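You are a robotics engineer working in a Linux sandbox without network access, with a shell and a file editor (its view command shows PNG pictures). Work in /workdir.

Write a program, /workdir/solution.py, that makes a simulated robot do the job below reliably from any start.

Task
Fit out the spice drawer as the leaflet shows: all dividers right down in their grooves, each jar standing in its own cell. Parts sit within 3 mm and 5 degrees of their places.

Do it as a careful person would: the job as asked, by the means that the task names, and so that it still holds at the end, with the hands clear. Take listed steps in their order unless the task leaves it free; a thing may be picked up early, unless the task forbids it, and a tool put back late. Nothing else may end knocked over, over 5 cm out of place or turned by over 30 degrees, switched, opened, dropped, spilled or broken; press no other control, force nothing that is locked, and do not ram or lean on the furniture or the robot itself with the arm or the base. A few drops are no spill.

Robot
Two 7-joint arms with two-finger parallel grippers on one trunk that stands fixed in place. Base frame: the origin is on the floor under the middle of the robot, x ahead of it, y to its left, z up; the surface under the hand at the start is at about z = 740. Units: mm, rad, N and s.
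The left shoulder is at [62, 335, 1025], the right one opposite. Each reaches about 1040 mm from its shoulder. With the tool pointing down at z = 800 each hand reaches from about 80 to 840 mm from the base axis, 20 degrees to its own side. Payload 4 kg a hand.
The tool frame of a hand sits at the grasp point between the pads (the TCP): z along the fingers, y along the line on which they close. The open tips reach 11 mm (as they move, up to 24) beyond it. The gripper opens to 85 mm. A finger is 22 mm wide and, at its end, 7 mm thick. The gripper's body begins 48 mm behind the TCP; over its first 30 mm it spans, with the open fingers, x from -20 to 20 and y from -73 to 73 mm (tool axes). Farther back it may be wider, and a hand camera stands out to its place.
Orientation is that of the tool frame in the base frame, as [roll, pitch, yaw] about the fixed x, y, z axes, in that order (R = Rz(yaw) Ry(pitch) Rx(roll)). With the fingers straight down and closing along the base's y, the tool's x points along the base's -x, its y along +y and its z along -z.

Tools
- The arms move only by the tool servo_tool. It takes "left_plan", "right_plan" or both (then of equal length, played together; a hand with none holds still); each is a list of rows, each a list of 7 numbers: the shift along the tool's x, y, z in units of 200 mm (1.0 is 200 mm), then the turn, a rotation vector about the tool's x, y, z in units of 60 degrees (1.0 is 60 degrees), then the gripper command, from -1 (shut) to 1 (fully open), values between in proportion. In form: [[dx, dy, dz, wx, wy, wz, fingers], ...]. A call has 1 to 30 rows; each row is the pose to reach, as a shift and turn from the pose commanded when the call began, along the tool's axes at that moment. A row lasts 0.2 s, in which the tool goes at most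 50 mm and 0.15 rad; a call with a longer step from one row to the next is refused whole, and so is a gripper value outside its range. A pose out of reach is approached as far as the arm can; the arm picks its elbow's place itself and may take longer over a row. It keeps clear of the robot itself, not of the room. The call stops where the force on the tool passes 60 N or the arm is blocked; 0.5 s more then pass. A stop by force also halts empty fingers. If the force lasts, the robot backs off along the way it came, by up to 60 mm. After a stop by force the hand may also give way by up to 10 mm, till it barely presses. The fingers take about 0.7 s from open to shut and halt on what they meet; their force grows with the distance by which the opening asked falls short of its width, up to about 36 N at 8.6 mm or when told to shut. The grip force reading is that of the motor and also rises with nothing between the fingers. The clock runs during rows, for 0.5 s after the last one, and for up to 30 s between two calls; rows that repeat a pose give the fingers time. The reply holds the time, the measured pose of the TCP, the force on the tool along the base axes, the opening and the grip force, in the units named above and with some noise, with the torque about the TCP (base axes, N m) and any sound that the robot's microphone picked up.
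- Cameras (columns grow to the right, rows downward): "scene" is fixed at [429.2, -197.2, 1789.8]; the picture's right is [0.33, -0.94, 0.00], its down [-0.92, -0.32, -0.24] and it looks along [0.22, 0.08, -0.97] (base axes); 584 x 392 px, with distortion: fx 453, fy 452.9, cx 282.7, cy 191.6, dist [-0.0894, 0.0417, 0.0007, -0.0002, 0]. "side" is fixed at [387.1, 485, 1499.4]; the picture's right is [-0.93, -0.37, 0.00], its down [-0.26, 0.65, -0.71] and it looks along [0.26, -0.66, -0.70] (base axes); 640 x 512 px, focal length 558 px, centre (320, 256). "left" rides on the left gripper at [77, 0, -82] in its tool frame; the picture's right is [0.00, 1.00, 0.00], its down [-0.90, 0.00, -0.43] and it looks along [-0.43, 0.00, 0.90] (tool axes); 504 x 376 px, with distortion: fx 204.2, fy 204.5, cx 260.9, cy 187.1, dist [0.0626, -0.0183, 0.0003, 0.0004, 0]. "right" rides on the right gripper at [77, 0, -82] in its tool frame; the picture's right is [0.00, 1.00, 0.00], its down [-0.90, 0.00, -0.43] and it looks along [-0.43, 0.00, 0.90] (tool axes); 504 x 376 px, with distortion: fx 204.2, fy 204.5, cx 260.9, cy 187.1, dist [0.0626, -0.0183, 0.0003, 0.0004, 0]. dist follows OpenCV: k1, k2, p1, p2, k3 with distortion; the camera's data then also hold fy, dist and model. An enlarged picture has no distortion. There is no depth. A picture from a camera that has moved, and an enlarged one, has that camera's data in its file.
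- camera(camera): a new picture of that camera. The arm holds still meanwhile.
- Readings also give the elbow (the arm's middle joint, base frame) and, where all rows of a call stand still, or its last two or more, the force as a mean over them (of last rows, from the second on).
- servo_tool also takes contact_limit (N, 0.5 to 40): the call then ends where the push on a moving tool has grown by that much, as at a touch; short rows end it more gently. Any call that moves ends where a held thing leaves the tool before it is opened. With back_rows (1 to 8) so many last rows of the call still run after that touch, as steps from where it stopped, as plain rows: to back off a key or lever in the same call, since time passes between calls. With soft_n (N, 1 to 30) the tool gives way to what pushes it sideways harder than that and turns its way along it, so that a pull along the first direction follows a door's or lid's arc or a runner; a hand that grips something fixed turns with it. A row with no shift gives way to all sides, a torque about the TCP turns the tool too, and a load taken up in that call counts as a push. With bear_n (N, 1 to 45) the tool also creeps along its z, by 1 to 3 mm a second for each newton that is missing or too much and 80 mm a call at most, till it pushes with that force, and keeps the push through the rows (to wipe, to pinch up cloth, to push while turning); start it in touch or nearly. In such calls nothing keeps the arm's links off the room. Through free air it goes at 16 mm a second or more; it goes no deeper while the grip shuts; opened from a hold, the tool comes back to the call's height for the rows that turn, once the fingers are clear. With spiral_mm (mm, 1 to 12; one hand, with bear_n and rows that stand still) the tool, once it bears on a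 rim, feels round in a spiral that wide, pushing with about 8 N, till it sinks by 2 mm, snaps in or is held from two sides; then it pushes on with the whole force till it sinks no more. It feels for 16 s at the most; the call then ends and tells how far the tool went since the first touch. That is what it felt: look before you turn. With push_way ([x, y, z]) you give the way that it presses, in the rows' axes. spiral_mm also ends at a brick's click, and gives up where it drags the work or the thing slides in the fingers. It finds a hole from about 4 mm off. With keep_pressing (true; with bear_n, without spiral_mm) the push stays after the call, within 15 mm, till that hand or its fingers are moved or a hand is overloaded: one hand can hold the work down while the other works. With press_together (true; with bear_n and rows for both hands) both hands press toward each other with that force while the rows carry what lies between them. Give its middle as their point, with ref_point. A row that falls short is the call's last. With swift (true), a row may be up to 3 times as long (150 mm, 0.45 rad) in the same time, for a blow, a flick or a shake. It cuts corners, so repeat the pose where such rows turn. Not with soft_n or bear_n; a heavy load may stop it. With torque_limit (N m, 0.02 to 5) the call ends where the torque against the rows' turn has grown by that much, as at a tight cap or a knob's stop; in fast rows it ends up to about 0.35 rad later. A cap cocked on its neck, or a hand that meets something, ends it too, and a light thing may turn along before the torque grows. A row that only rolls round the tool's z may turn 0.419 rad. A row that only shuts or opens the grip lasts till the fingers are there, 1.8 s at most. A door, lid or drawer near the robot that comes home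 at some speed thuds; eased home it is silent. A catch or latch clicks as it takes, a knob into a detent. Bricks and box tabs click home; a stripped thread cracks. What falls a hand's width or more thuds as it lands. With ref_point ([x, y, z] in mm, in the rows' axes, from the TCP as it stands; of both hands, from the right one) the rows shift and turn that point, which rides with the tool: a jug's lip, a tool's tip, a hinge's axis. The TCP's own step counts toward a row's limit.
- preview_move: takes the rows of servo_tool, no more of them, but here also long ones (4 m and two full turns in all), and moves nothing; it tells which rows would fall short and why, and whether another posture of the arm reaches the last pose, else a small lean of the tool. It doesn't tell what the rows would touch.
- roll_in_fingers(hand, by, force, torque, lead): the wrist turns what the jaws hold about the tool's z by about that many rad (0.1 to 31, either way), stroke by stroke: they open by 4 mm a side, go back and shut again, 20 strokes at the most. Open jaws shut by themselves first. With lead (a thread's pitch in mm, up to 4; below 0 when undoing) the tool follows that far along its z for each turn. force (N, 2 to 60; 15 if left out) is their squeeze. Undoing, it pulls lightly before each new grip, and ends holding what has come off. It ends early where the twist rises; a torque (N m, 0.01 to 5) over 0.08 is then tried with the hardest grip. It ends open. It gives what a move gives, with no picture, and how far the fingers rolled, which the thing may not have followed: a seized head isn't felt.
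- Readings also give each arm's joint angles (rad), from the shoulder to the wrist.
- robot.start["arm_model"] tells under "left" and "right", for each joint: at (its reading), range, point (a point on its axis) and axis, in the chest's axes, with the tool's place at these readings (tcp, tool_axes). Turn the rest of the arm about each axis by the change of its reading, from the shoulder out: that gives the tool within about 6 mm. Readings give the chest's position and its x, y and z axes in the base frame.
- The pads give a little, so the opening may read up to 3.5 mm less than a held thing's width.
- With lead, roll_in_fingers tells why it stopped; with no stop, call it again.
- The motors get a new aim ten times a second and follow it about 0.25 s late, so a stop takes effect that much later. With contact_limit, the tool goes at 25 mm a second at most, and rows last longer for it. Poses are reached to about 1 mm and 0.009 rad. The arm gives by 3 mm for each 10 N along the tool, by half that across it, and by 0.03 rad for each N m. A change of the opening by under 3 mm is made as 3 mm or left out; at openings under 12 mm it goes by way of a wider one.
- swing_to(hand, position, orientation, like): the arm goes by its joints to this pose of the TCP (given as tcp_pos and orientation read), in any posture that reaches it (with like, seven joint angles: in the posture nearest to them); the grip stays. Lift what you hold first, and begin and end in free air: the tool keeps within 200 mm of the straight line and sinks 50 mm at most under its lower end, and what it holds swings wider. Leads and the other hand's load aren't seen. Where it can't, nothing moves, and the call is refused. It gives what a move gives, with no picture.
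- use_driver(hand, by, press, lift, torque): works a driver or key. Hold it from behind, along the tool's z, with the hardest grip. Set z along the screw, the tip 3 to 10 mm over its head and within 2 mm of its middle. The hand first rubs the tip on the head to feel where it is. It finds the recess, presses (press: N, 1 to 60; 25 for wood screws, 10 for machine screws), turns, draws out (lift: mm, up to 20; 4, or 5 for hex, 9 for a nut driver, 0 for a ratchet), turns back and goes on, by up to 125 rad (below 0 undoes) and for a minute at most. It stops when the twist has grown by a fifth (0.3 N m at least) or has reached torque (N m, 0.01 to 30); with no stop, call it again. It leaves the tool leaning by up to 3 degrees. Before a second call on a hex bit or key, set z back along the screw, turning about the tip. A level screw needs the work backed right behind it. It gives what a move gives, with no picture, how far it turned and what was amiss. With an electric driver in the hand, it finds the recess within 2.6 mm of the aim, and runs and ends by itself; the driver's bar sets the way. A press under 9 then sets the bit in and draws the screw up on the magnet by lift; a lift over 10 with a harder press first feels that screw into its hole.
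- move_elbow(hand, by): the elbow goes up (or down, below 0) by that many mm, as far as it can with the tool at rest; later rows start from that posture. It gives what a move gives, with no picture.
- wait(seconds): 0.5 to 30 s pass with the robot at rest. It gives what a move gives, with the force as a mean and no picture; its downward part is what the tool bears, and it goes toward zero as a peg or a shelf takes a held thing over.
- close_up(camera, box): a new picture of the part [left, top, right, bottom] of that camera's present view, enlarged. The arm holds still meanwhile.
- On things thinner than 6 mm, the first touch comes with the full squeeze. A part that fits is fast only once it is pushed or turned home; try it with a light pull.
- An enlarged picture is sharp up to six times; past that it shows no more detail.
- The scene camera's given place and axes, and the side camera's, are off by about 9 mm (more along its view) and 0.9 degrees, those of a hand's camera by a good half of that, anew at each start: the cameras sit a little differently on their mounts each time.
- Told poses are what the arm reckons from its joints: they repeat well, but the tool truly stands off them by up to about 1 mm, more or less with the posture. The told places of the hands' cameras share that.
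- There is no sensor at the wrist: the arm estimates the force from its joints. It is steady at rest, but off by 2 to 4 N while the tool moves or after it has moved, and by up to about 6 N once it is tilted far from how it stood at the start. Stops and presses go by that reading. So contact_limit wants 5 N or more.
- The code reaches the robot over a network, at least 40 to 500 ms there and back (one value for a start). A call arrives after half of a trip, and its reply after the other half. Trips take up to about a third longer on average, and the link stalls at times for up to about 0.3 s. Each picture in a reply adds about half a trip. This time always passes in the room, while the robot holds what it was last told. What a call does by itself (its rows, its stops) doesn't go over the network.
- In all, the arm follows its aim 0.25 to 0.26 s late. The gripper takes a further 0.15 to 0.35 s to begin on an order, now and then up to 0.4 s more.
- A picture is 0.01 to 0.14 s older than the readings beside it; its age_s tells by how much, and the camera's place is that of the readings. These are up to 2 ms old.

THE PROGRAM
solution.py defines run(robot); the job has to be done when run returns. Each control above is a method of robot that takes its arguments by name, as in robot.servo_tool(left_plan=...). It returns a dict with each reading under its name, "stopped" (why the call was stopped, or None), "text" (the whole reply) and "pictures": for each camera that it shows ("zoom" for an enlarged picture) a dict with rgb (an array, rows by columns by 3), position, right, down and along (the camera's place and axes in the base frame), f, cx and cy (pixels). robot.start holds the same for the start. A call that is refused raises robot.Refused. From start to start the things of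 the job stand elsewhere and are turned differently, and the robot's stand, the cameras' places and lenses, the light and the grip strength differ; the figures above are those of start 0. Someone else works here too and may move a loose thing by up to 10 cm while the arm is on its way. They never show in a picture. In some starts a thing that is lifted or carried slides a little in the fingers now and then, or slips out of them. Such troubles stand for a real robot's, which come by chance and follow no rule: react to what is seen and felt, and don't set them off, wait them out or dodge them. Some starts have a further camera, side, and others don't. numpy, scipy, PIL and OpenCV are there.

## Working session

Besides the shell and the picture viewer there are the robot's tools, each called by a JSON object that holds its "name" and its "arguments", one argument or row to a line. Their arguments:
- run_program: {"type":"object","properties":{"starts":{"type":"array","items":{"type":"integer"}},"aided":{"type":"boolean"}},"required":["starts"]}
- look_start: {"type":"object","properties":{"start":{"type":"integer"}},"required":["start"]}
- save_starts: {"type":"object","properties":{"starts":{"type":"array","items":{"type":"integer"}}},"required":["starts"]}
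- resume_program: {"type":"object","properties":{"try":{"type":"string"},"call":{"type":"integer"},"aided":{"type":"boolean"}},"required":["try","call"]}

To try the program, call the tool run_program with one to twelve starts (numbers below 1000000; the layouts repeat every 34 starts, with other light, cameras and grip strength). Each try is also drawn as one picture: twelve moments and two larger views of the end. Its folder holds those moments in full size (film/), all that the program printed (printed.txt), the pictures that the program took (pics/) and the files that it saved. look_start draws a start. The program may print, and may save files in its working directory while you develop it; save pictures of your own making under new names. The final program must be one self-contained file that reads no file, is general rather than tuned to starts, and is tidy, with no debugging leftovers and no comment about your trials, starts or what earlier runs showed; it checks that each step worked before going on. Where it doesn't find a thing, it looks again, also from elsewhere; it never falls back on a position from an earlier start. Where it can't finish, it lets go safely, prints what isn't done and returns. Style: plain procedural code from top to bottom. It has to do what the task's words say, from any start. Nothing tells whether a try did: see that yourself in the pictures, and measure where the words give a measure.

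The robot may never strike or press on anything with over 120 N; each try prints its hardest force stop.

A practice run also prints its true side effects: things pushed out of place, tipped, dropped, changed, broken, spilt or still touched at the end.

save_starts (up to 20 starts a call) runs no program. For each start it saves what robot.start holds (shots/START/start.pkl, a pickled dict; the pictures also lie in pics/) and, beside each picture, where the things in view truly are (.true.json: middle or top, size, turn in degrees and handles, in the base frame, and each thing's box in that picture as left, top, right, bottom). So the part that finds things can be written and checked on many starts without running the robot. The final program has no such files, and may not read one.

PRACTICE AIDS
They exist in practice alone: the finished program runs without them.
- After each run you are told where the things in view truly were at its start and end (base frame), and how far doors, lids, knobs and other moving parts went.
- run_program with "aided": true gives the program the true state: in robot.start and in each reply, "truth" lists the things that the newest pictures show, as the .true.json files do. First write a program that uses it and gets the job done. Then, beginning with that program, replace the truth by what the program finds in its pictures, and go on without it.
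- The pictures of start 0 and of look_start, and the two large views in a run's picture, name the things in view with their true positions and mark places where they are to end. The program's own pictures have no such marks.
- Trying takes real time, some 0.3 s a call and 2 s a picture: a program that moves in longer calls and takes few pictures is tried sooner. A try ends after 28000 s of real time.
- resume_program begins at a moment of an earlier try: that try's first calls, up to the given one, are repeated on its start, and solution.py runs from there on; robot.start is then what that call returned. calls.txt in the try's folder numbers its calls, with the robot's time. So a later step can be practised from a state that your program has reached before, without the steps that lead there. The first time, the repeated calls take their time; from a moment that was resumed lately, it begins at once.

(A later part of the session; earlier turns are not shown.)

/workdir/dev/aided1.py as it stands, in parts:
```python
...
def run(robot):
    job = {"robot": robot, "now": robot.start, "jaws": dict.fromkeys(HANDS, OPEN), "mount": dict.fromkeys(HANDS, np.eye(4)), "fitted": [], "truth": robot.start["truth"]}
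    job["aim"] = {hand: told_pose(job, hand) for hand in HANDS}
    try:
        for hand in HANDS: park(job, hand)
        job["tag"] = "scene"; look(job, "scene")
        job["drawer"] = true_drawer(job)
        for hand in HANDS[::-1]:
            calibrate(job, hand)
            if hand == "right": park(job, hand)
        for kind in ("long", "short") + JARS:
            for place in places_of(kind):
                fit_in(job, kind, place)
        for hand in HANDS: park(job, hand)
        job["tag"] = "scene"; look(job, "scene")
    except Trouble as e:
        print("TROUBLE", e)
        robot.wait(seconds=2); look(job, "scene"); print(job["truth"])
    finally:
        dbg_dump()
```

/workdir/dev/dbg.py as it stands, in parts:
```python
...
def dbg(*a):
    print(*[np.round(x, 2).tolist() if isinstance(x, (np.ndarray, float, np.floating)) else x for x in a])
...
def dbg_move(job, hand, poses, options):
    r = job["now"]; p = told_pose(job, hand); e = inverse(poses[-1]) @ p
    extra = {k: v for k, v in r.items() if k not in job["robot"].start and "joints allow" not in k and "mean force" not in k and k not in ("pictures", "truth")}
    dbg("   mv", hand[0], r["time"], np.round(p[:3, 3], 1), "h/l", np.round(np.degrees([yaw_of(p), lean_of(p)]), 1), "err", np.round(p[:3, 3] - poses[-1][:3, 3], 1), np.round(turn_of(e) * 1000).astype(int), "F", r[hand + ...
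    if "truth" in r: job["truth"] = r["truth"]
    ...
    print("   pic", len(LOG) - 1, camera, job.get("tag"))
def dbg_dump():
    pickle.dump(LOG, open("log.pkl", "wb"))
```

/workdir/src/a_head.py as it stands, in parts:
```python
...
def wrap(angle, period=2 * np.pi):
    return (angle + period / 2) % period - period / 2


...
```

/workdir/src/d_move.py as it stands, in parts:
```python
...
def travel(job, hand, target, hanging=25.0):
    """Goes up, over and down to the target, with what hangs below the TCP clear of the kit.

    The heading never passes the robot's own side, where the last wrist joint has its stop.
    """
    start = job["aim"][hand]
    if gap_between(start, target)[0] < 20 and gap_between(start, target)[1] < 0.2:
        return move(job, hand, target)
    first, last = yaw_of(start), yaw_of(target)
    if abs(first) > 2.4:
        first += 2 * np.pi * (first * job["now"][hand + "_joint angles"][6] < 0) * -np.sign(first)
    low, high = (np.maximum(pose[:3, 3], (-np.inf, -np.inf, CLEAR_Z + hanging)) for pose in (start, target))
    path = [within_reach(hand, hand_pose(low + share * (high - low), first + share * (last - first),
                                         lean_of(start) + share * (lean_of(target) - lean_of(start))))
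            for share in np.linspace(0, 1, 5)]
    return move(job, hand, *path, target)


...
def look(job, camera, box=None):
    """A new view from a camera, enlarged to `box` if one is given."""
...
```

{"name": "run_program", "arguments": {
  "starts": [20],
  "aided": true
}}

```text
start 20: the program ran to its end; ended at 93 s after 64 calls; force stops 0; side effects: none; picture: runs/008_start20/film.png
truly, at the start (base frame, mm): spice drawer middle [639.0, -121.0, 800.0], turned -89.0 degrees; long divider middle [629.0, 78.0, 782.0], turned 1.0 degrees; long divider middle [628.0, 121.0, 782.0], turned 1.0 degrees; long divider middle [627.0, 164.0, 782.0], turned 1.0 degrees; short divider middle [639.0, -322.0, 782.0], turned 1.0 degrees; short divider middle [640.0, -365.0, 782.0], turned 1.0 degrees; short divider middle [641.0, -408.0, 782.0], turned 1.0 degrees; short divider middle [642.0, -451.0, 782.0], turned 1.0 degrees; chili jar middle [739.0, 233.0, 799.0], turned -109.0 degrees; mustard jar middle [662.0, 215.0, 799.0], turned 160.0 degrees; parsley jar middle [587.0, 229.0, 799.0], turned -85.0 degrees; pepper jar middle [509.0, 209.0, 799.0], turned 94.0 degrees
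truly, at the end (base frame, mm): spice drawer middle [639.0, -122.0, 800.0], turned -89.0 degrees; long divider middle [746.0, -136.0, 827.0], turned 94.0 degrees; long divider middle [628.0, 121.0, 782.0], turned 1.0 degrees; long divider middle [627.0, 164.0, 782.0], turned 1.0 degrees; short divider middle [639.0, -322.0, 782.0], turned 1.0 degrees; short divider middle [640.0, -365.0, 782.0], turned 1.0 degrees; short divider middle [641.0, -408.0, 782.0], turned 1.0 degrees; short divider middle [642.0, -451.0, 782.0], turned 1.0 degrees; chili jar middle [739.0, 233.0, 799.0], turned -109.0 degrees; mustard jar middle [662.0, 215.0, 799.0], turned 160.0 degrees; parsley jar middle [587.0, 229.0, 799.0], turned -85.0 degrees; pepper jar middle [509.0, 209.0, 799.0], turned 94.0 degrees; spice drawer kit board middle [634.0, -122.0, 754.0], turned -89.0 degrees; spice drawer leaflet middle [929.0, -89.0, 873.0], turned -92.0 degrees
uld meet the other arm; short by 10.0 mm and 0.0 rad)'}
   mv r 88.9 [623.4, 119.6, 917.5] h/l [1.0, 20.0] err [0.0, 0.0, 0.0] [0, 0, 0] F [-2.1, -0.7, -0.9] w 0.0   
   pic 24 right gripped long
   mv r 89.8 [623.4, 119.6, 917.5] h/l [1.0, 20.0] err [2.1, -1.4, 69.7] [1, 0, 7] F [-2.0, -0.7, -0.9] w 0.0   {'right hand out of reach, approached as far as the arm can': 'row 1 (row 1: the arm would meet the other arm; short by 10.0 mm and 0.0 rad)'}
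TROUBLE lift
   pic 25 scene gripped long
[{'name': 'spice drawer', 'centre': [639.0, -122.0, 800.0], 'size': [314.0, 274.0, 92.0], 'yaw': -89.0, 'tilt': 0, 'foot_top_z': [754.0, 846.0]}, {'name': 'long divider', 'centre': [746.0, -136.0, 827.0], 'size': [270.0, 6.0, 56.0], 'yaw': 94.0, 'tilt': 15, 'foot_top_z': [766.0, 889.0]}, {'name': 'long divider', 'centre': [628.0, 121.0, 782.0], 'size': [270.0, 6.0, 56.0], 'yaw': 1.0, 'tilt': 0, 'foot_top_z': [754.0, 810.0]}, {'name': 'long divider', 'centre': [627.0, 164.0, 782.0], 'size': [270.0, 6.0, 56.0], 'yaw': 1.0, 'tilt': 0, 'foot_top_z': [754.0, 810.0]}, {'name': 'short divider', 'centre': [639.0, -322.0, 782.0], 'size': [216.0, 6.0, 56.0], 'yaw': 1.0, 'tilt': 0, 'foot_top_z': [754.0, 810.0]}, {'name': 'short divider', 'centre': [640.0, -365.0, 782.0], 'size': [216.0, 6.0, 56.0], 'yaw': 1.0, 'tilt': 0, 'foot_top_z': [754.0, 810.0]}, {'name': 'short divider', 'centre': [641.0, -408.0, 782.0], 'size': [216.0, 6.0, 56.0], 'yaw': 1.0, 'tilt': 0, 'foot_top_z': [754.0, 810.0]}, {'name': 'short divider', 'centre': [642.0, -451.0, 782.0], 'size': [216.0, 6.0, 56.0], 'yaw': 1.0, 'tilt': 0, 'foot_top_z': [754.0, 810.0]}, {'name': 'chili jar', 'centre': [739.0, 233.0, 799.0], 'size': [44.0, 44.0, 90.0], 'yaw': -109.0, 'tilt': 0, 'foot_top_z': [754.0, 844.0]}, {'name': 'mustard jar', 'centre': [662.0, 215.0, 799.0], 'size': [44.0, 44.0, 90.0], 'yaw': 160.0, 'tilt': 0, 'foot_top_z': [754.0, 844.0]}, {'name': 'parsley jar', 'centre': [587.0, 229.0, 799.0], 'size': [44.0, 44.0, 90.0], 'yaw': -85.0, 'tilt': 0, 'foot_top_z': [754.0, 844.0]}, {'name': 'pepper jar', 'centre': [509.0, 209.0, 799.0], 'size': [44.0, 44.0, 90.0], 'yaw': 94.0, 'tilt': 0, 'foot_top_z': [754.0, 844.0]}, {'name': 'spice drawer kit board', 'centre': [634.0, -122.0,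 754.0], 'size': [800.0, 330.0, 28.0], 'yaw': -89.0, 'tilt': 0, 'foot_top_z': [740.0, 768.0]}, {'name': 'spice drawer leaflet', 'centre': [929.0, -89.0, 873.0], 'size': [420.0, 193.0, 265.0], 'yaw': -92.0, 'tilt': 0, 'foot_top_z': [740.0, 1005.0]}]
```

```bash
cd /workdir; cut -c1-260 runs/008_start20/printed.txt | head -75
```

```text
   mv l 3.4 [429.3, 302.0, 1099.1] h/l [118.6, 2.2] err [27.3, -296.7, 45.8] [112, -43, -1648] F [-0.2, -0.5, -0.2] w 85.1   {'left hand out of reach, approached as far as the arm can': 'row 11 (row 11: joint 6, 7 at its end (1 is at the shoulder); short by 20
   mv r 8.8 [399.6, -511.5, 1069.5] h/l [38.1, 4.0] err [1.0, 0.1, 0.0] [5, -2, 3] F [-0.9, 2.7, -1.2] w 85.1   
   mv r 11.4 [401.1, -619.6, 1049.4] h/l [-17.2, 5.7] err [1.1, 0.4, -0.6] [1, 0, 0] F [-1.0, 0.6, -1.1] w 85.1   
   pic 0 scene scene
   mv r 15.8 [589.9, -119.8, 980.8] h/l [-0.1, 24.9] err [0.2, 0.9, -0.1] [3, -1, 2] F [-1.8, -0.2, -0.2] w 85.1   
   pic 1 right calib
calib view [6.59, -7.82, 4.39, -0.8, -0.15, 0.14] 0.93
   mv r 20.0 [654.1, -92.2, 926.5] h/l [-80.0, 4.9] err [0.1, 0.3, -0.6] [0, -2, 0] F [1.1, 0.1, -0.5] w 85.1   
   pic 2 right calib
calib view [-3.33, -7.15, 5.6, -0.42, 0.67, 0.31] 0.93
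   mv r 24.8 [640.0, -124.1, 929.8] h/l [9.9, 0.1] err [0.7, 0.0, 0.5] [6, 2, 2] F [-3.1, 0.2, -1.7] w 85.1   
   pic 3 right calib
calib view [6.82, -3.53, 6.29, -0.7, -0.5, 0.28] 0.94
   mv r 29.6 [666.9, -164.0, 931.0] h/l [100.2, 14.9] err [0.2, 0.6, 0.3] [1, -2, -4] F [-1.0, 1.6, -1.8] w 85.1   
   pic 4 right calib
calib view [5.12, 7.01, 4.75, 0.45, -0.64, 0.19] 0.91
   mv r 33.0 [617.2, -192.2, 903.1] h/l [60.0, 40.0] err [-0.3, 0.3, 0.7] [-2, 0, 0] F [-0.3, 1.1, -1.2] w 85.1   
   pic 5 right calib
calib view [9.65, 0.98, 2.36, -0.3, -0.57, 0.2] 0.93
mount [-4.92, -3.36, 4.4, 0.7, -0.22, -0.32] [658.8, -120.85, 753.91, 0.01, 0.03, -88.52] 0.46
   mv r 38.0 [400.4, -620.2, 1049.8] h/l [-17.3, 5.9] err [0.4, -0.2, -0.2] [1, 3, 2] F [-1.8, -0.2, -0.3] w 85.1   
   mv l 39.0 [429.5, 296.5, 1097.3] h/l [117.6, 2.4] err [-160.1, 417.4, 116.5] [483, -236, -2004] F [0.6, -0.8, -0.2] w 85.1   {'left hand out of reach, approached as far as the arm can': 'row 2 (row 2: joint 6, 7 at its end (1 is at the shoulder); short by 1
   pic 6 left calib
calib view [0.09, -8.01, 0.07, -0.02, -0.02, 0.15] 0.58
   mv l 41.3 [466.7, 200.1, 1053.8] h/l [108.6, 2.9] err [-114.7, 286.1, 126.8] [37, -37, -499] F [0.6, -0.1, -0.3] w 85.1   {'left hand out of reach, approached as far as the arm can': 'row 6 (row 6: joint 6, 7 at its end (1 is at the shoulder); short by 28.0
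   pic 7 left calib
calib view [72.22, 14.36, -85.42, -1.31, -1.46, -0.33] 0.52
   mv l 42.9 [466.1, 198.3, 1052.5] h/l [108.1, 2.9] err [-128.9, 281.2, 123.3] [48, 38, -2061] F [-0.1, 0.4, -1.1] w 85.1   {'left hand out of reach, approached as far as the arm can': 'row 2 (row 2: joint 6, 7 at its end (1 is at the shoulder); short by 14.0
   pic 8 left calib
calib view [63.11, 15.5, -80.43, -0.2, -0.04, 0.36] 0.54
   mv l 44.4 [465.3, 197.3, 1051.8] h/l [107.8, 2.4] err [-132.2, 190.0, 86.9] [319, -52, -2587] F [1.6, -0.1, -1.1] w 85.1   {'left hand out of reach, approached as far as the arm can': 'row 2 (row 2: joint 6, 7 at its end (1 is at the shoulder); short by 10.
   pic 9 left calib
calib view [74.78, 17.79, -91.67, -0.4, -0.84, -0.09] 0.54
   mv l 46.0 [464.8, 195.7, 1050.6] h/l [107.8, 2.5] err [-125.4, 200.7, 121.6] [747, -231, -2299] F [0.6, -0.4, -0.9] w 85.1   {'left hand out of reach, approached as far as the arm can': 'row 2 (row 2: joint 6, 7 at its end (1 is at the shoulder); short by 1
   pic 10 left calib
calib view [82.55, 14.64, -84.44, -1.34, -4.81, -1.31] 0.6
mount [61.54, 1.65, -79.79, -0.15, 2.17, -0.01] [743.24, -128.52, 753.82, 0.02, 0.03, -87.73] 1.37
   pic 11 scene scene
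no plan long
   pic 12 scene scene
== long right 46.36 [629.0, 78.0, 810.0, 0.0, 0.0, 1.0]
   mv l 47.9 [463.1, 197.7, 1050.7] h/l [107.3, 2.5] err [63.1, -422.3, 0.7] [112, -43, -1569] F [0.8, 0.1, -0.6] w 85.1   {'left hand out of reach, approached as far as the arm can': 'row 2 (row 2: joint 6, 7 at its end (1 is at the shoulder); short by 25.0 m
   mv r 53.3 [614.0, 49.3, 922.9] h/l [0.3, 19.4] err [-0.1, 0.5, -0.4] [1, 0, -1] F [-0.4, 1.3, -0.9] w 85.1   
   mv r 54.3 [623.2, 78.9, 918.1] h/l [1.0, 20.0] err [-0.2, 1.0, 0.3] [-4, 0, 0] F [-0.1, -0.4, 0.4] w 85.1   
   pic 13 right rack long
part [-0.8, 0.26, 0.16, -0.0, -0.05, 0.45] 0.87
   mv r 56.0 [622.6, 78.3, 857.7] h/l [1.4, 20.3] err [-0.0, 0.2, -0.1] [-2, 5, 1] F [-0.7, 0.5, -1.0] w 20.5   
   pic 14 right rack long
   mv r 58.3 [622.1, 79.0, 818.2] h/l [1.4, 20.3] err [-0.5, 0.9, 0.4] [-2, 5, 1] F [-1.2, -1.0, -0.6] w 20.5 {'contact_limit': 10}  
   mv r 60.1 [622.2, 78.7, 817.9] h/l [1.4, 20.3] err [-0.4, 0.6, 0.1] [-2, 5, 1] F [-1.3, 0.3, -1.6] w 6.1   
   pic 15 right gripped long
   mv r 61.6 [622.6, 79.0, 848.0] h/l [1.3, 20.2] err [-0.0, 0.9, 0.2] [-3, 4, 3] F [-2.6, 0.7, -2.7] w 6.1   
   mv r 66.3 [743.5, -134.3, 905.7] h/l [92.3, 20.0] err [0.0, 0.2, -0.1] [2, -1, -1] F [-1.0, 1.8, -1.1] w 6.1   
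   pic 16 right held long
   pic 17 right held long
held [-0.83, -0.27, -0.57, -0.0, -0.76, -0.04] 0.87 [{'name': 'long divider', 'centre': [744.0, -129.0, 870.0], 'size': [270.0, 6.0, 56.0], 'yaw': 92.0, 'tilt': 0, 'foot_top_z': [841.0, 899.0]}]
drawer [1.35, 1.68, -0.5, 0.04, -0.12, 0.94] 0.13 [10.65, 85.8, 2.21]
   mv r 67.6 [745.4, -135.2, 897.9] h/l [93.2, 20.0] err [0.1, 0.5, -0.0] [2, 0, 0] F [-1.0, 2.3, -1.1] w 6.1   
   pic 18 right held long
held [-0.56, -0.32, -1.27, -0.0, -4.58, 0.26] 0.94 [{'name': 'long divider', 'centre': [745.0, -130.0, 862.0], 'size': [270.0, 6.0, 56.0], 'yaw': 93.0, 'tilt': 0, 'foot_top_z': [834.0, 891.0]}]
drawer [1.52, 0.6, -0.71, 0.09, -0.55, 0.39] 0.18 [12.14, 86.46, 2.6]
   mv r 68.7 [746.4, -136.4, 897.7] h/l [93.8, 20.0] err [0.4, 0.8, -0.2] [3, 0, -3] F [-2.0, 2.3, -1.1] w 6.1   
   mv r 69.7 [746.3, -137.3, 898.9] h/l [93.7, 20.0] err [0.3, -0.1, 1.0] [1, 0, -1] F [-1.9, 1.6, -1.1] w 6.1   
   mv r 70.5 [746.3, -137.3, 897.8] h/l [93.3, 20.0] err [0.3, -0.1, -0.1] [-2, 0, 4] F [-2.0, 1.5, -1.5] w 6.1   
   mv r 71.3 [745.4, -137.8, 897.1] h/l [93.8, 20.0] err [-0.6, -0.6, -0.8] [1, 0, -3] F [-0.6, 1.9, -1.3] w 6.1   
   mv r 74.2 [745.1, -136.0, 861.1] h/l [93.8, 20.0] err [-0.3, 1.8, 38.0] [0, 0, 0] F [-1.3, 3.6, 0.5] w 6.1 {'contact_limit': 14} stopped in row 11 (right hand): the force on the tool changed by as much as was asked; the commanded pose now lies on the row's 
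INSERT long [-0.93, 1.21, 31.17] stopped in row 11 (right hand): the force on the tool changed by as much as was asked; the commanded pose now lies on the row's line, as far along as the tool got
   pic 19 right in long
   mv r 76.2 [745.7, -137.1, 860.4] h/l [93.8, 20.0] err [0.6, -1.1, -0.7] [2, 0, 0] F [-1.0, 1.3, -0.3] w 17.9   
   mv r 77.7 [745.5, -137.0, 905.8] h/l [93.8, 20.0] err [0.4, -1.0, -0.3] [0, 0, 0] F [0.3, 1.4, -2.5] w 17.9   
   mv r 79.2 [720.9, -140.6, 965.5] h/l [93.8, 19.9] err [-0.4, -1.4, -0.6] [-5, -1, 0] F [-0.7, -0.1, -3.5] w 85.1   
   pic 20 right after long
  truly [4.73, 0.05, 73.0] 15
   pic 21 scene scene
TILTED {'name': 'long divider', 'centre': [746.0, -136.0, 827.0], 'size': [270.0, 6.0, 56.0], 'yaw': 94.0, 'tilt': 15, 'foot_top_z': [766.0, 889.0]}
```

View /workdir/runs/008_start20/film.png

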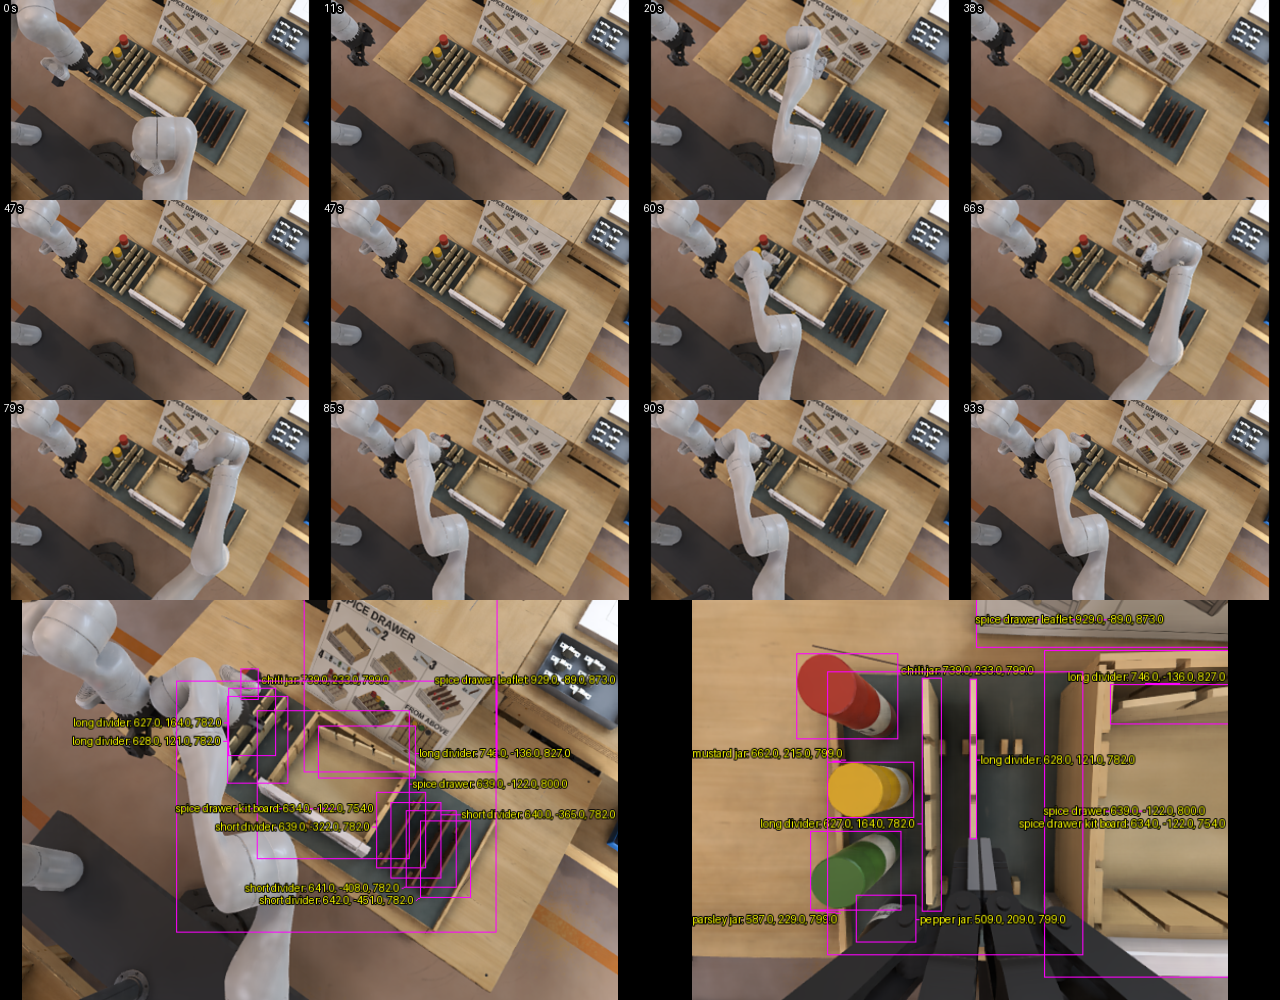

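```bash
cd /workdir; python3 - <<'E'
s=open('src/d_move.py').read()
old=s[s.index("    if abs(first) > 2.4:"):s.index("    low, high = (np.maximum")]
s=s.replace(old,'''    if abs(first) > 2.4:
        wound = np.sign(job["now"][hand + "_joint angles"][6]) * (-1 if hand == "left" else 1)
        first = wound * np.pi + wrap(first - np.pi)
''')
open('src/d_move.py','w').write(s)
s=open('dev/dbg.py').read()
s=s.replace('r["stopped"] or "", extra or "")','(r["stopped"] or "")[:70], str(extra or "")[:300])')
open('dev/dbg.py','w').write(s)
s=open('dev/aided1.py').read()
s=s.replace('robot.wait(seconds=2); look(job, "scene"); print(job["truth"])','robot.wait(seconds=2); look(job, "scene"); print([t for t in job["truth"] if t["tilt"]])').replace('        dbg_dump()','        dbg_dump(); print(" "*3000)')
open('dev/aided1.py','w').write(s)
E
cat src/a_head.py src/b_see.py src/d_move.py dev/dbg.py dev/aided1.py > solution.py
```

```text
(no output)
```

{"name": "run_program", "arguments": {
  "starts": [20],
  "aided": true
}}

```text
start 20: the program ran to its end; ended at 434 s after 309 calls; force stops 0; side effects: spice pepper is still touched; picture: runs/009_start20/film.png
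truly, at the start (base frame, mm): spice drawer middle [639.0, -121.0, 800.0], turned -89.0 degrees; long divider middle [629.0, 78.0, 782.0], turned 1.0 degrees; long divider middle [628.0, 121.0, 782.0], turned 1.0 degrees; long divider middle [627.0, 164.0, 782.0], turned 1.0 degrees; short divider middle [639.0, -322.0, 782.0], turned 1.0 degrees; short divider middle [640.0, -365.0, 782.0], turned 1.0 degrees; short divider middle [641.0, -408.0, 782.0], turned 1.0 degrees; short divider middle [642.0, -451.0, 782.0], turned 1.0 degrees; chili jar middle [739.0, 233.0, 799.0], turned -109.0 degrees; mustard jar middle [662.0, 215.0, 799.0], turned 160.0 degrees; parsley jar middle [587.0, 229.0, 799.0], turned -85.0 degrees; pepper jar middle [509.0, 209.0, 799.0], turned 94.0 degrees
truly, at the end (base frame, mm): spice drawer middle [639.0, -122.0, 800.0], turned -89.0 degrees; long divider middle [713.0, -120.0, 794.0], turned 92.0 degrees; long divider middle [605.0, -123.0, 794.0], turned -88.0 degrees; long divider middle [659.0, -122.0, 794.0], turned -89.0 degrees; short divider middle [657.0, -41.0, 794.0], turned 1.0 degrees; short divider middle [658.0, -95.0, 794.0], turned 1.0 degrees; short divider middle [660.0, -149.0, 794.0], turned 1.0 degrees; short divider middle [661.0, -202.0, 794.0], turned 2.0 degrees; chili jar middle [739.0, -10.0, 811.0], turned -177.0 degrees; mustard jar middle [741.0, -65.0, 811.0], turned 91.0 degrees; parsley jar middle [740.0, -119.0, 811.0], turned 8.0 degrees; pepper jar middle [741.0, -176.0, 882.0], turned -174.0 degrees; spice drawer kit board middle [634.0, -122.0, 754.0], turned -89.0 degrees; spice drawer leaflet middle [929.0, -89.0, 873.0], turned -92.0 degrees
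```

```bash
cd /workdir; f=runs/009_start20/printed.txt; grep -E "^(==|mount|part|held|drawer|INSERT|TROUBLE|MOVED|no plan)" $f | cut -c1-90; grep -E "out of reach|TROUBLE" $f | cut -c1-350; tail -4 $f | cut -c1-400; grep -B1 INSERT $f | grep mv | cut -c1-150
```

```text
mount [-5.11, -3.22, 5.08, 0.74, -0.17, -0.53] [658.97, -120.88, 753.3, 0.04, -0.0, -88.28
mount [0.41, 2.47, 7.96, -0.07, 0.43, 0.23] [659.13, -120.65, 752.71, 0.03, 0.04, -88.64] 
== long right 45.76 [629.0, 78.0, 810.0, 0.0, 0.0, 1.0]
part [-1.18, 0.29, 0.67, -0.0, -0.04, 0.66] 0.87
held [0.71, 0.19, 0.41, -0.0, 0.43, 0.07] 0.84 [{'name': 'long divider', 'centre': [714.0,
drawer [0.34, -0.58, 0.04, -0.04, 0.06, 0.33] 0.89 [0.34, -0.45, 0.69]
held [0.38, -0.22, -0.34, -0.0, 0.1, 0.06] 0.88 [{'name': 'long divider', 'centre': [713.0
drawer [0.1, 0.48, -1.4, 0.07, 0.05, -0.01] 0.88 [0.44, 0.03, 0.68]
INSERT long [0.04, 0.17, 0.08] None
== long left 43.72 [627.0, 164.0, 810.0, 0.0, 0.0, 1.0]
part [-0.94, 0.88, -0.1, 0.0, -0.02, 0.34] 0.85
held [0.52, -0.26, -1.12, 0.0, -0.39, -0.08] 0.94 [{'name': 'long divider', 'centre': [659
drawer [-0.6, 0.22, -2.68, 0.04, -0.03, -0.33] 0.89 [-0.16, 0.25, 0.35]
held [1.33, -0.1, -1.06, 0.0, -0.33, -0.21] 1.0 [{'name': 'long divider', 'centre': [659.0
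drawer [0.51, -0.22, -2.08, -0.05, 0.23, -0.02] 0.92 [0.35, 0.03, 0.33]
INSERT long [-0.1, 0.15, -0.59] None
== long left 43.18 [628.0, 121.0, 810.0, 0.0, 0.0, 1.0]
part [-0.83, 0.93, -0.11, 0.0, -0.01, 0.35] 0.87
held [1.41, -1.14, -2.1, 0.0, -0.37, 0.01] 0.95 [{'name': 'long divider', 'centre': [604.0
drawer [-0.26, -1.41, -2.08, -0.17, 0.26, -0.0] 0.85 [-0.9, -1.36, 0.32]
held [0.95, 0.19, 0.39, 0.0, 0.05, -0.03] 1.0 [{'name': 'long divider', 'centre': [603.0, 
drawer [-0.21, 2.26, -0.64, 0.02, 0.11, 0.04] 0.86 [-1.12, 0.89, 0.36]
INSERT long [-0.25, -0.38, -0.29] None
== short right 41.94 [639.0, -322.0, 810.0, 0.0, 0.0, 1.0]
part [0.1, 0.62, -0.12, -0.0, -0.01, 0.63] 0.88
held [-4.1, 0.13, 12.86, -0.0, 0.05, 0.14] 0.88 [{'name': 'short divider', 'centre': [658.
drawer [1.0, -0.93, -0.35, 0.05, 0.1, 0.33] 0.92 [-0.11, -0.03, 0.69]
held [-3.76, 0.31, 11.99, -0.0, 0.72, 0.09] 0.85 [{'name': 'short divider', 'centre': [656
drawer [-0.34, -0.27, -0.09, -0.24, -0.03, 0.04] 0.88 [-0.45, -0.31, 0.72]
INSERT short [0.51, 0.5, -0.26] None
== short right 41.48 [640.0, -365.0, 810.0, 0.0, 0.0, 1.0]
part [-0.02, 0.49, 0.01, -0.0, -0.0, 0.63] 0.87
held [-3.12, 0.43, 12.41, 0.0, 0.13, 0.16] 0.85 [{'name': 'short divider', 'centre': [658.
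drawer [0.05, 0.33, -0.82, 0.1, 0.12, -0.01] 0.92 [-0.4, 0.02, 0.71]
held [-6.54, 0.17, 14.23, -0.0, 0.48, 0.21] 0.88 [{'name': 'short divider', 'centre': [659
drawer [0.23, -0.34, -0.48, 0.07, 0.06, -0.0] 0.93 [-0.16, -0.32, 0.71]
INSERT short [0.38, 0.69, -0.06] None
== short right 41.21 [641.0, -408.0, 810.0, 0.0, 0.0, 1.0]
part [0.67, 0.54, 0.09, -0.0, 0.0, 0.7] 0.91
held [-3.65, 0.39, 12.45, -0.0, -0.44, 0.02] 0.86 [{'name': 'short divider', 'centre': [65
drawer [-0.23, 0.01, -0.87, 0.07, -0.02, -0.02] 0.96 [-0.39, -0.31, 0.7]
held [-5.63, 0.22, 14.13, -0.0, 0.61, 0.19] 0.84 [{'name': 'short divider', 'centre': [659
drawer [-0.04, 0.0, -0.59, 0.06, -0.07, 0.03] 0.95 [-0.43, -0.3, 0.72]
INSERT short [0.28, 0.17, -0.3] stopped in row 15 (right hand): the force on the tool chan
== short right 41.11 [642.0, -451.0, 810.0, 0.0, 0.0, 1.0]
part [0.12, 0.65, 0.03, -0.0, -0.0, 0.77] 0.81
held [-5.77, 0.25, 13.92, -0.0, -0.12, 0.16] 0.78 [{'name': 'short divider', 'centre': [66
drawer [0.34, -0.14, -0.55, 0.09, -0.29, -0.07] 0.92 [-0.08, -0.45, 0.65]
held [0.05, -0.63, -0.28, -0.0, -0.35, 0.23] 0.88 [{'name': 'short divider', 'centre': [66
drawer [-0.63, 0.2, -0.45, 0.33, 0.05, 0.09] 0.94 [-0.72, -0.25, 0.74]
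INSERT short [-0.07, 0.17, 0.1] stopped in row 15 (right hand): the force on the tool chan
== chili left 48.96 [739.0, 233.0, 844.0, 0.0, 0.0, 0.0]
part [1.5, 0.15, -0.11, -0.0, 0.0, 0.0] 0.82
held [0.98, 0.38, -2.34, -0.0, 8.07, 0.0] 0.57 [{'name': 'chili jar', 'centre': [736.0, -1
drawer [0.06, 0.11, -1.71, 0.1, 0.13, -0.36] 0.86 [-0.66, -0.14, 0.38]
held [0.71, -0.09, -4.66, -0.0, 14.89, 0.01] 0.72 [{'name': 'chili jar', 'centre': [737.0,
drawer [0.17, 0.47, -1.51, 0.37, 0.0, 0.03] 0.86 [-0.49, 0.33, 0.41]
INSERT chili [1.17, 0.98, -0.21] None
== mustard left 52.1 [662.0, 215.0, 844.0, 0.0, 0.0, 0.0]
part [-0.13, 0.22, -2.96, 0.0, 0.0, 0.0] 0.9
held [0.36, -0.02, -4.52, -0.0, 11.86, 0.0] 0.7 [{'name': 'mustard jar', 'centre': [739.0,
drawer [-0.96, 0.2, -0.91, 0.18, 0.35, 0.01] 0.93 [-1.46, 0.52, 0.42]
held [0.79, 0.07, -5.0, -0.0, 10.88, 0.0] 0.72 [{'name': 'mustard jar', 'centre': [739.0, 
drawer [0.58, -0.08, -1.33, 0.12, 0.34, -0.02] 0.91 [-0.87, 0.44, 0.4]
INSERT mustard [1.19, 0.26, 0.07] fell short
== parsley right 52.76 [587.0, 229.0, 844.0, 0.0, 0.0, 0.0]
part [-0.4, -0.38, -6.42, -0.0, 0.0, 0.0] 0.9
held [2.37, 1.39, 1.56, -0.0, 11.32, 0.0] 0.63 [{'name': 'parsley jar', 'centre': [740.0, 
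drawer [0.97, -0.35, -1.02, 0.17, 0.25, 0.21] 0.93 [0.1, 0.1, 0.6]
held [-0.26, -0.13, -2.85, -0.0, 7.41, 0.0] 0.69 [{'name': 'parsley jar', 'centre': [740.0
drawer [-0.25, -0.02, -1.01, 0.12, 0.26, 0.03] 0.91 [-0.14, 0.08, 0.63]
INSERT parsley [-0.08, 0.7, -0.59] fell short
== pepper right 46.91 [509.0, 209.0, 844.0, 0.0, 0.0, 0.0]
part [0.57, -0.16, -0.12, 0.0, 0.0, 0.0] 0.72
TROUBLE carry
TROUBLE carry
TROUBLE carry
   pic 105 scene gripped pepper
[{'name': 'pepper jar', 'centre': [741.0, -176.0, 882.0], 'size': [44.0, 44.0, 90.0], 'yaw': -174.0, 'tilt': 2, 'foot_top_z': [836.0, 928.0]}]
                                                                                                                                                                                                                                                                                                                                                                                                                
   mv r 105.0 [713.2, -124.4, 830.3] h/l [91.6, 20.3] err [-0.4, 0.6, 5.8] [-2, 3, 0] F [-7.0, 1.5, 7.1] w 6.1 {'contact_limit': 14}  
   mv l 140.5 [658.8, -115.1, 829.7] h/l [-88.7, 20.0] err [-0.1, 0.1, 5.4] [1, 0, 0] F [-0.2, 4.4, 7.2] w 6.1 {'contact_limit': 14}  
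   mv l 171.5 [605.5, -116.5, 829.2] h/l [-88.6, 20.2] err [-0.3, -0.4, 5.7] [0, 3, -1] F [-4.6, 2.5, 7.5] w 6.1 {'contact_limit': 14}  
   mv r 210.3 [678.3, -39.1, 830.2] h/l [1.7, 20.1] err [0.5, 0.5, 5.7] [2, 2, 0] F [-1.6, -1.1, 7.4] w 6.1 {'contact_limit': 14}  
   mv r 240.9 [679.0, -93.2, 828.4] h/l [1.7, 20.4] err [0.4, 0.7, 5.9] [0, 7, 0] F [-2.6, 1.5, 7.2] w 6.1 {'contact_limit': 14}  
   mv r 270.1 [681.4, -147.4, 830.3] h/l [1.5, 20.2] err [0.3, 0.2, 5.7] [2, 3, 4] F [-2.4, 1.9, 1.7] w 6.1 {'contact_limit': 14} stopped in row 15 (r
   mv r 298.9 [682.0, -201.1, 829.1] h/l [1.9, 20.1] err [-0.1, 0.0, 5.6] [-2, 2, 2] F [0.3, -0.1, -0.7] w 6.1 {'contact_limit': 14} stopped in row 15
   mv l 336.1 [737.9, -7.9, 859.0] h/l [-68.7, 20.3] err [0.9, 0.3, 5.4] [1, 0, -2] F [-1.1, 0.5, 6.5] w 42.9 {'contact_limit': 14}  
   mv l 366.2 [738.1, -59.0, 856.9] h/l [-68.8, 25.5] err [1.2, 0.3, 6.1] [4, 9, 3] F [-0.4, 1.8, 4.9] w 43.5 {'contact_limit': 14}  
   mv r 409.0 [740.1, -123.4, 856.2] h/l [91.8, 25.4] err [0.2, 0.0, 6.4] [-6, 0, -3] F [-1.8, 0.6, 6.4] w 43.5 {'contact_limit': 14}  
```

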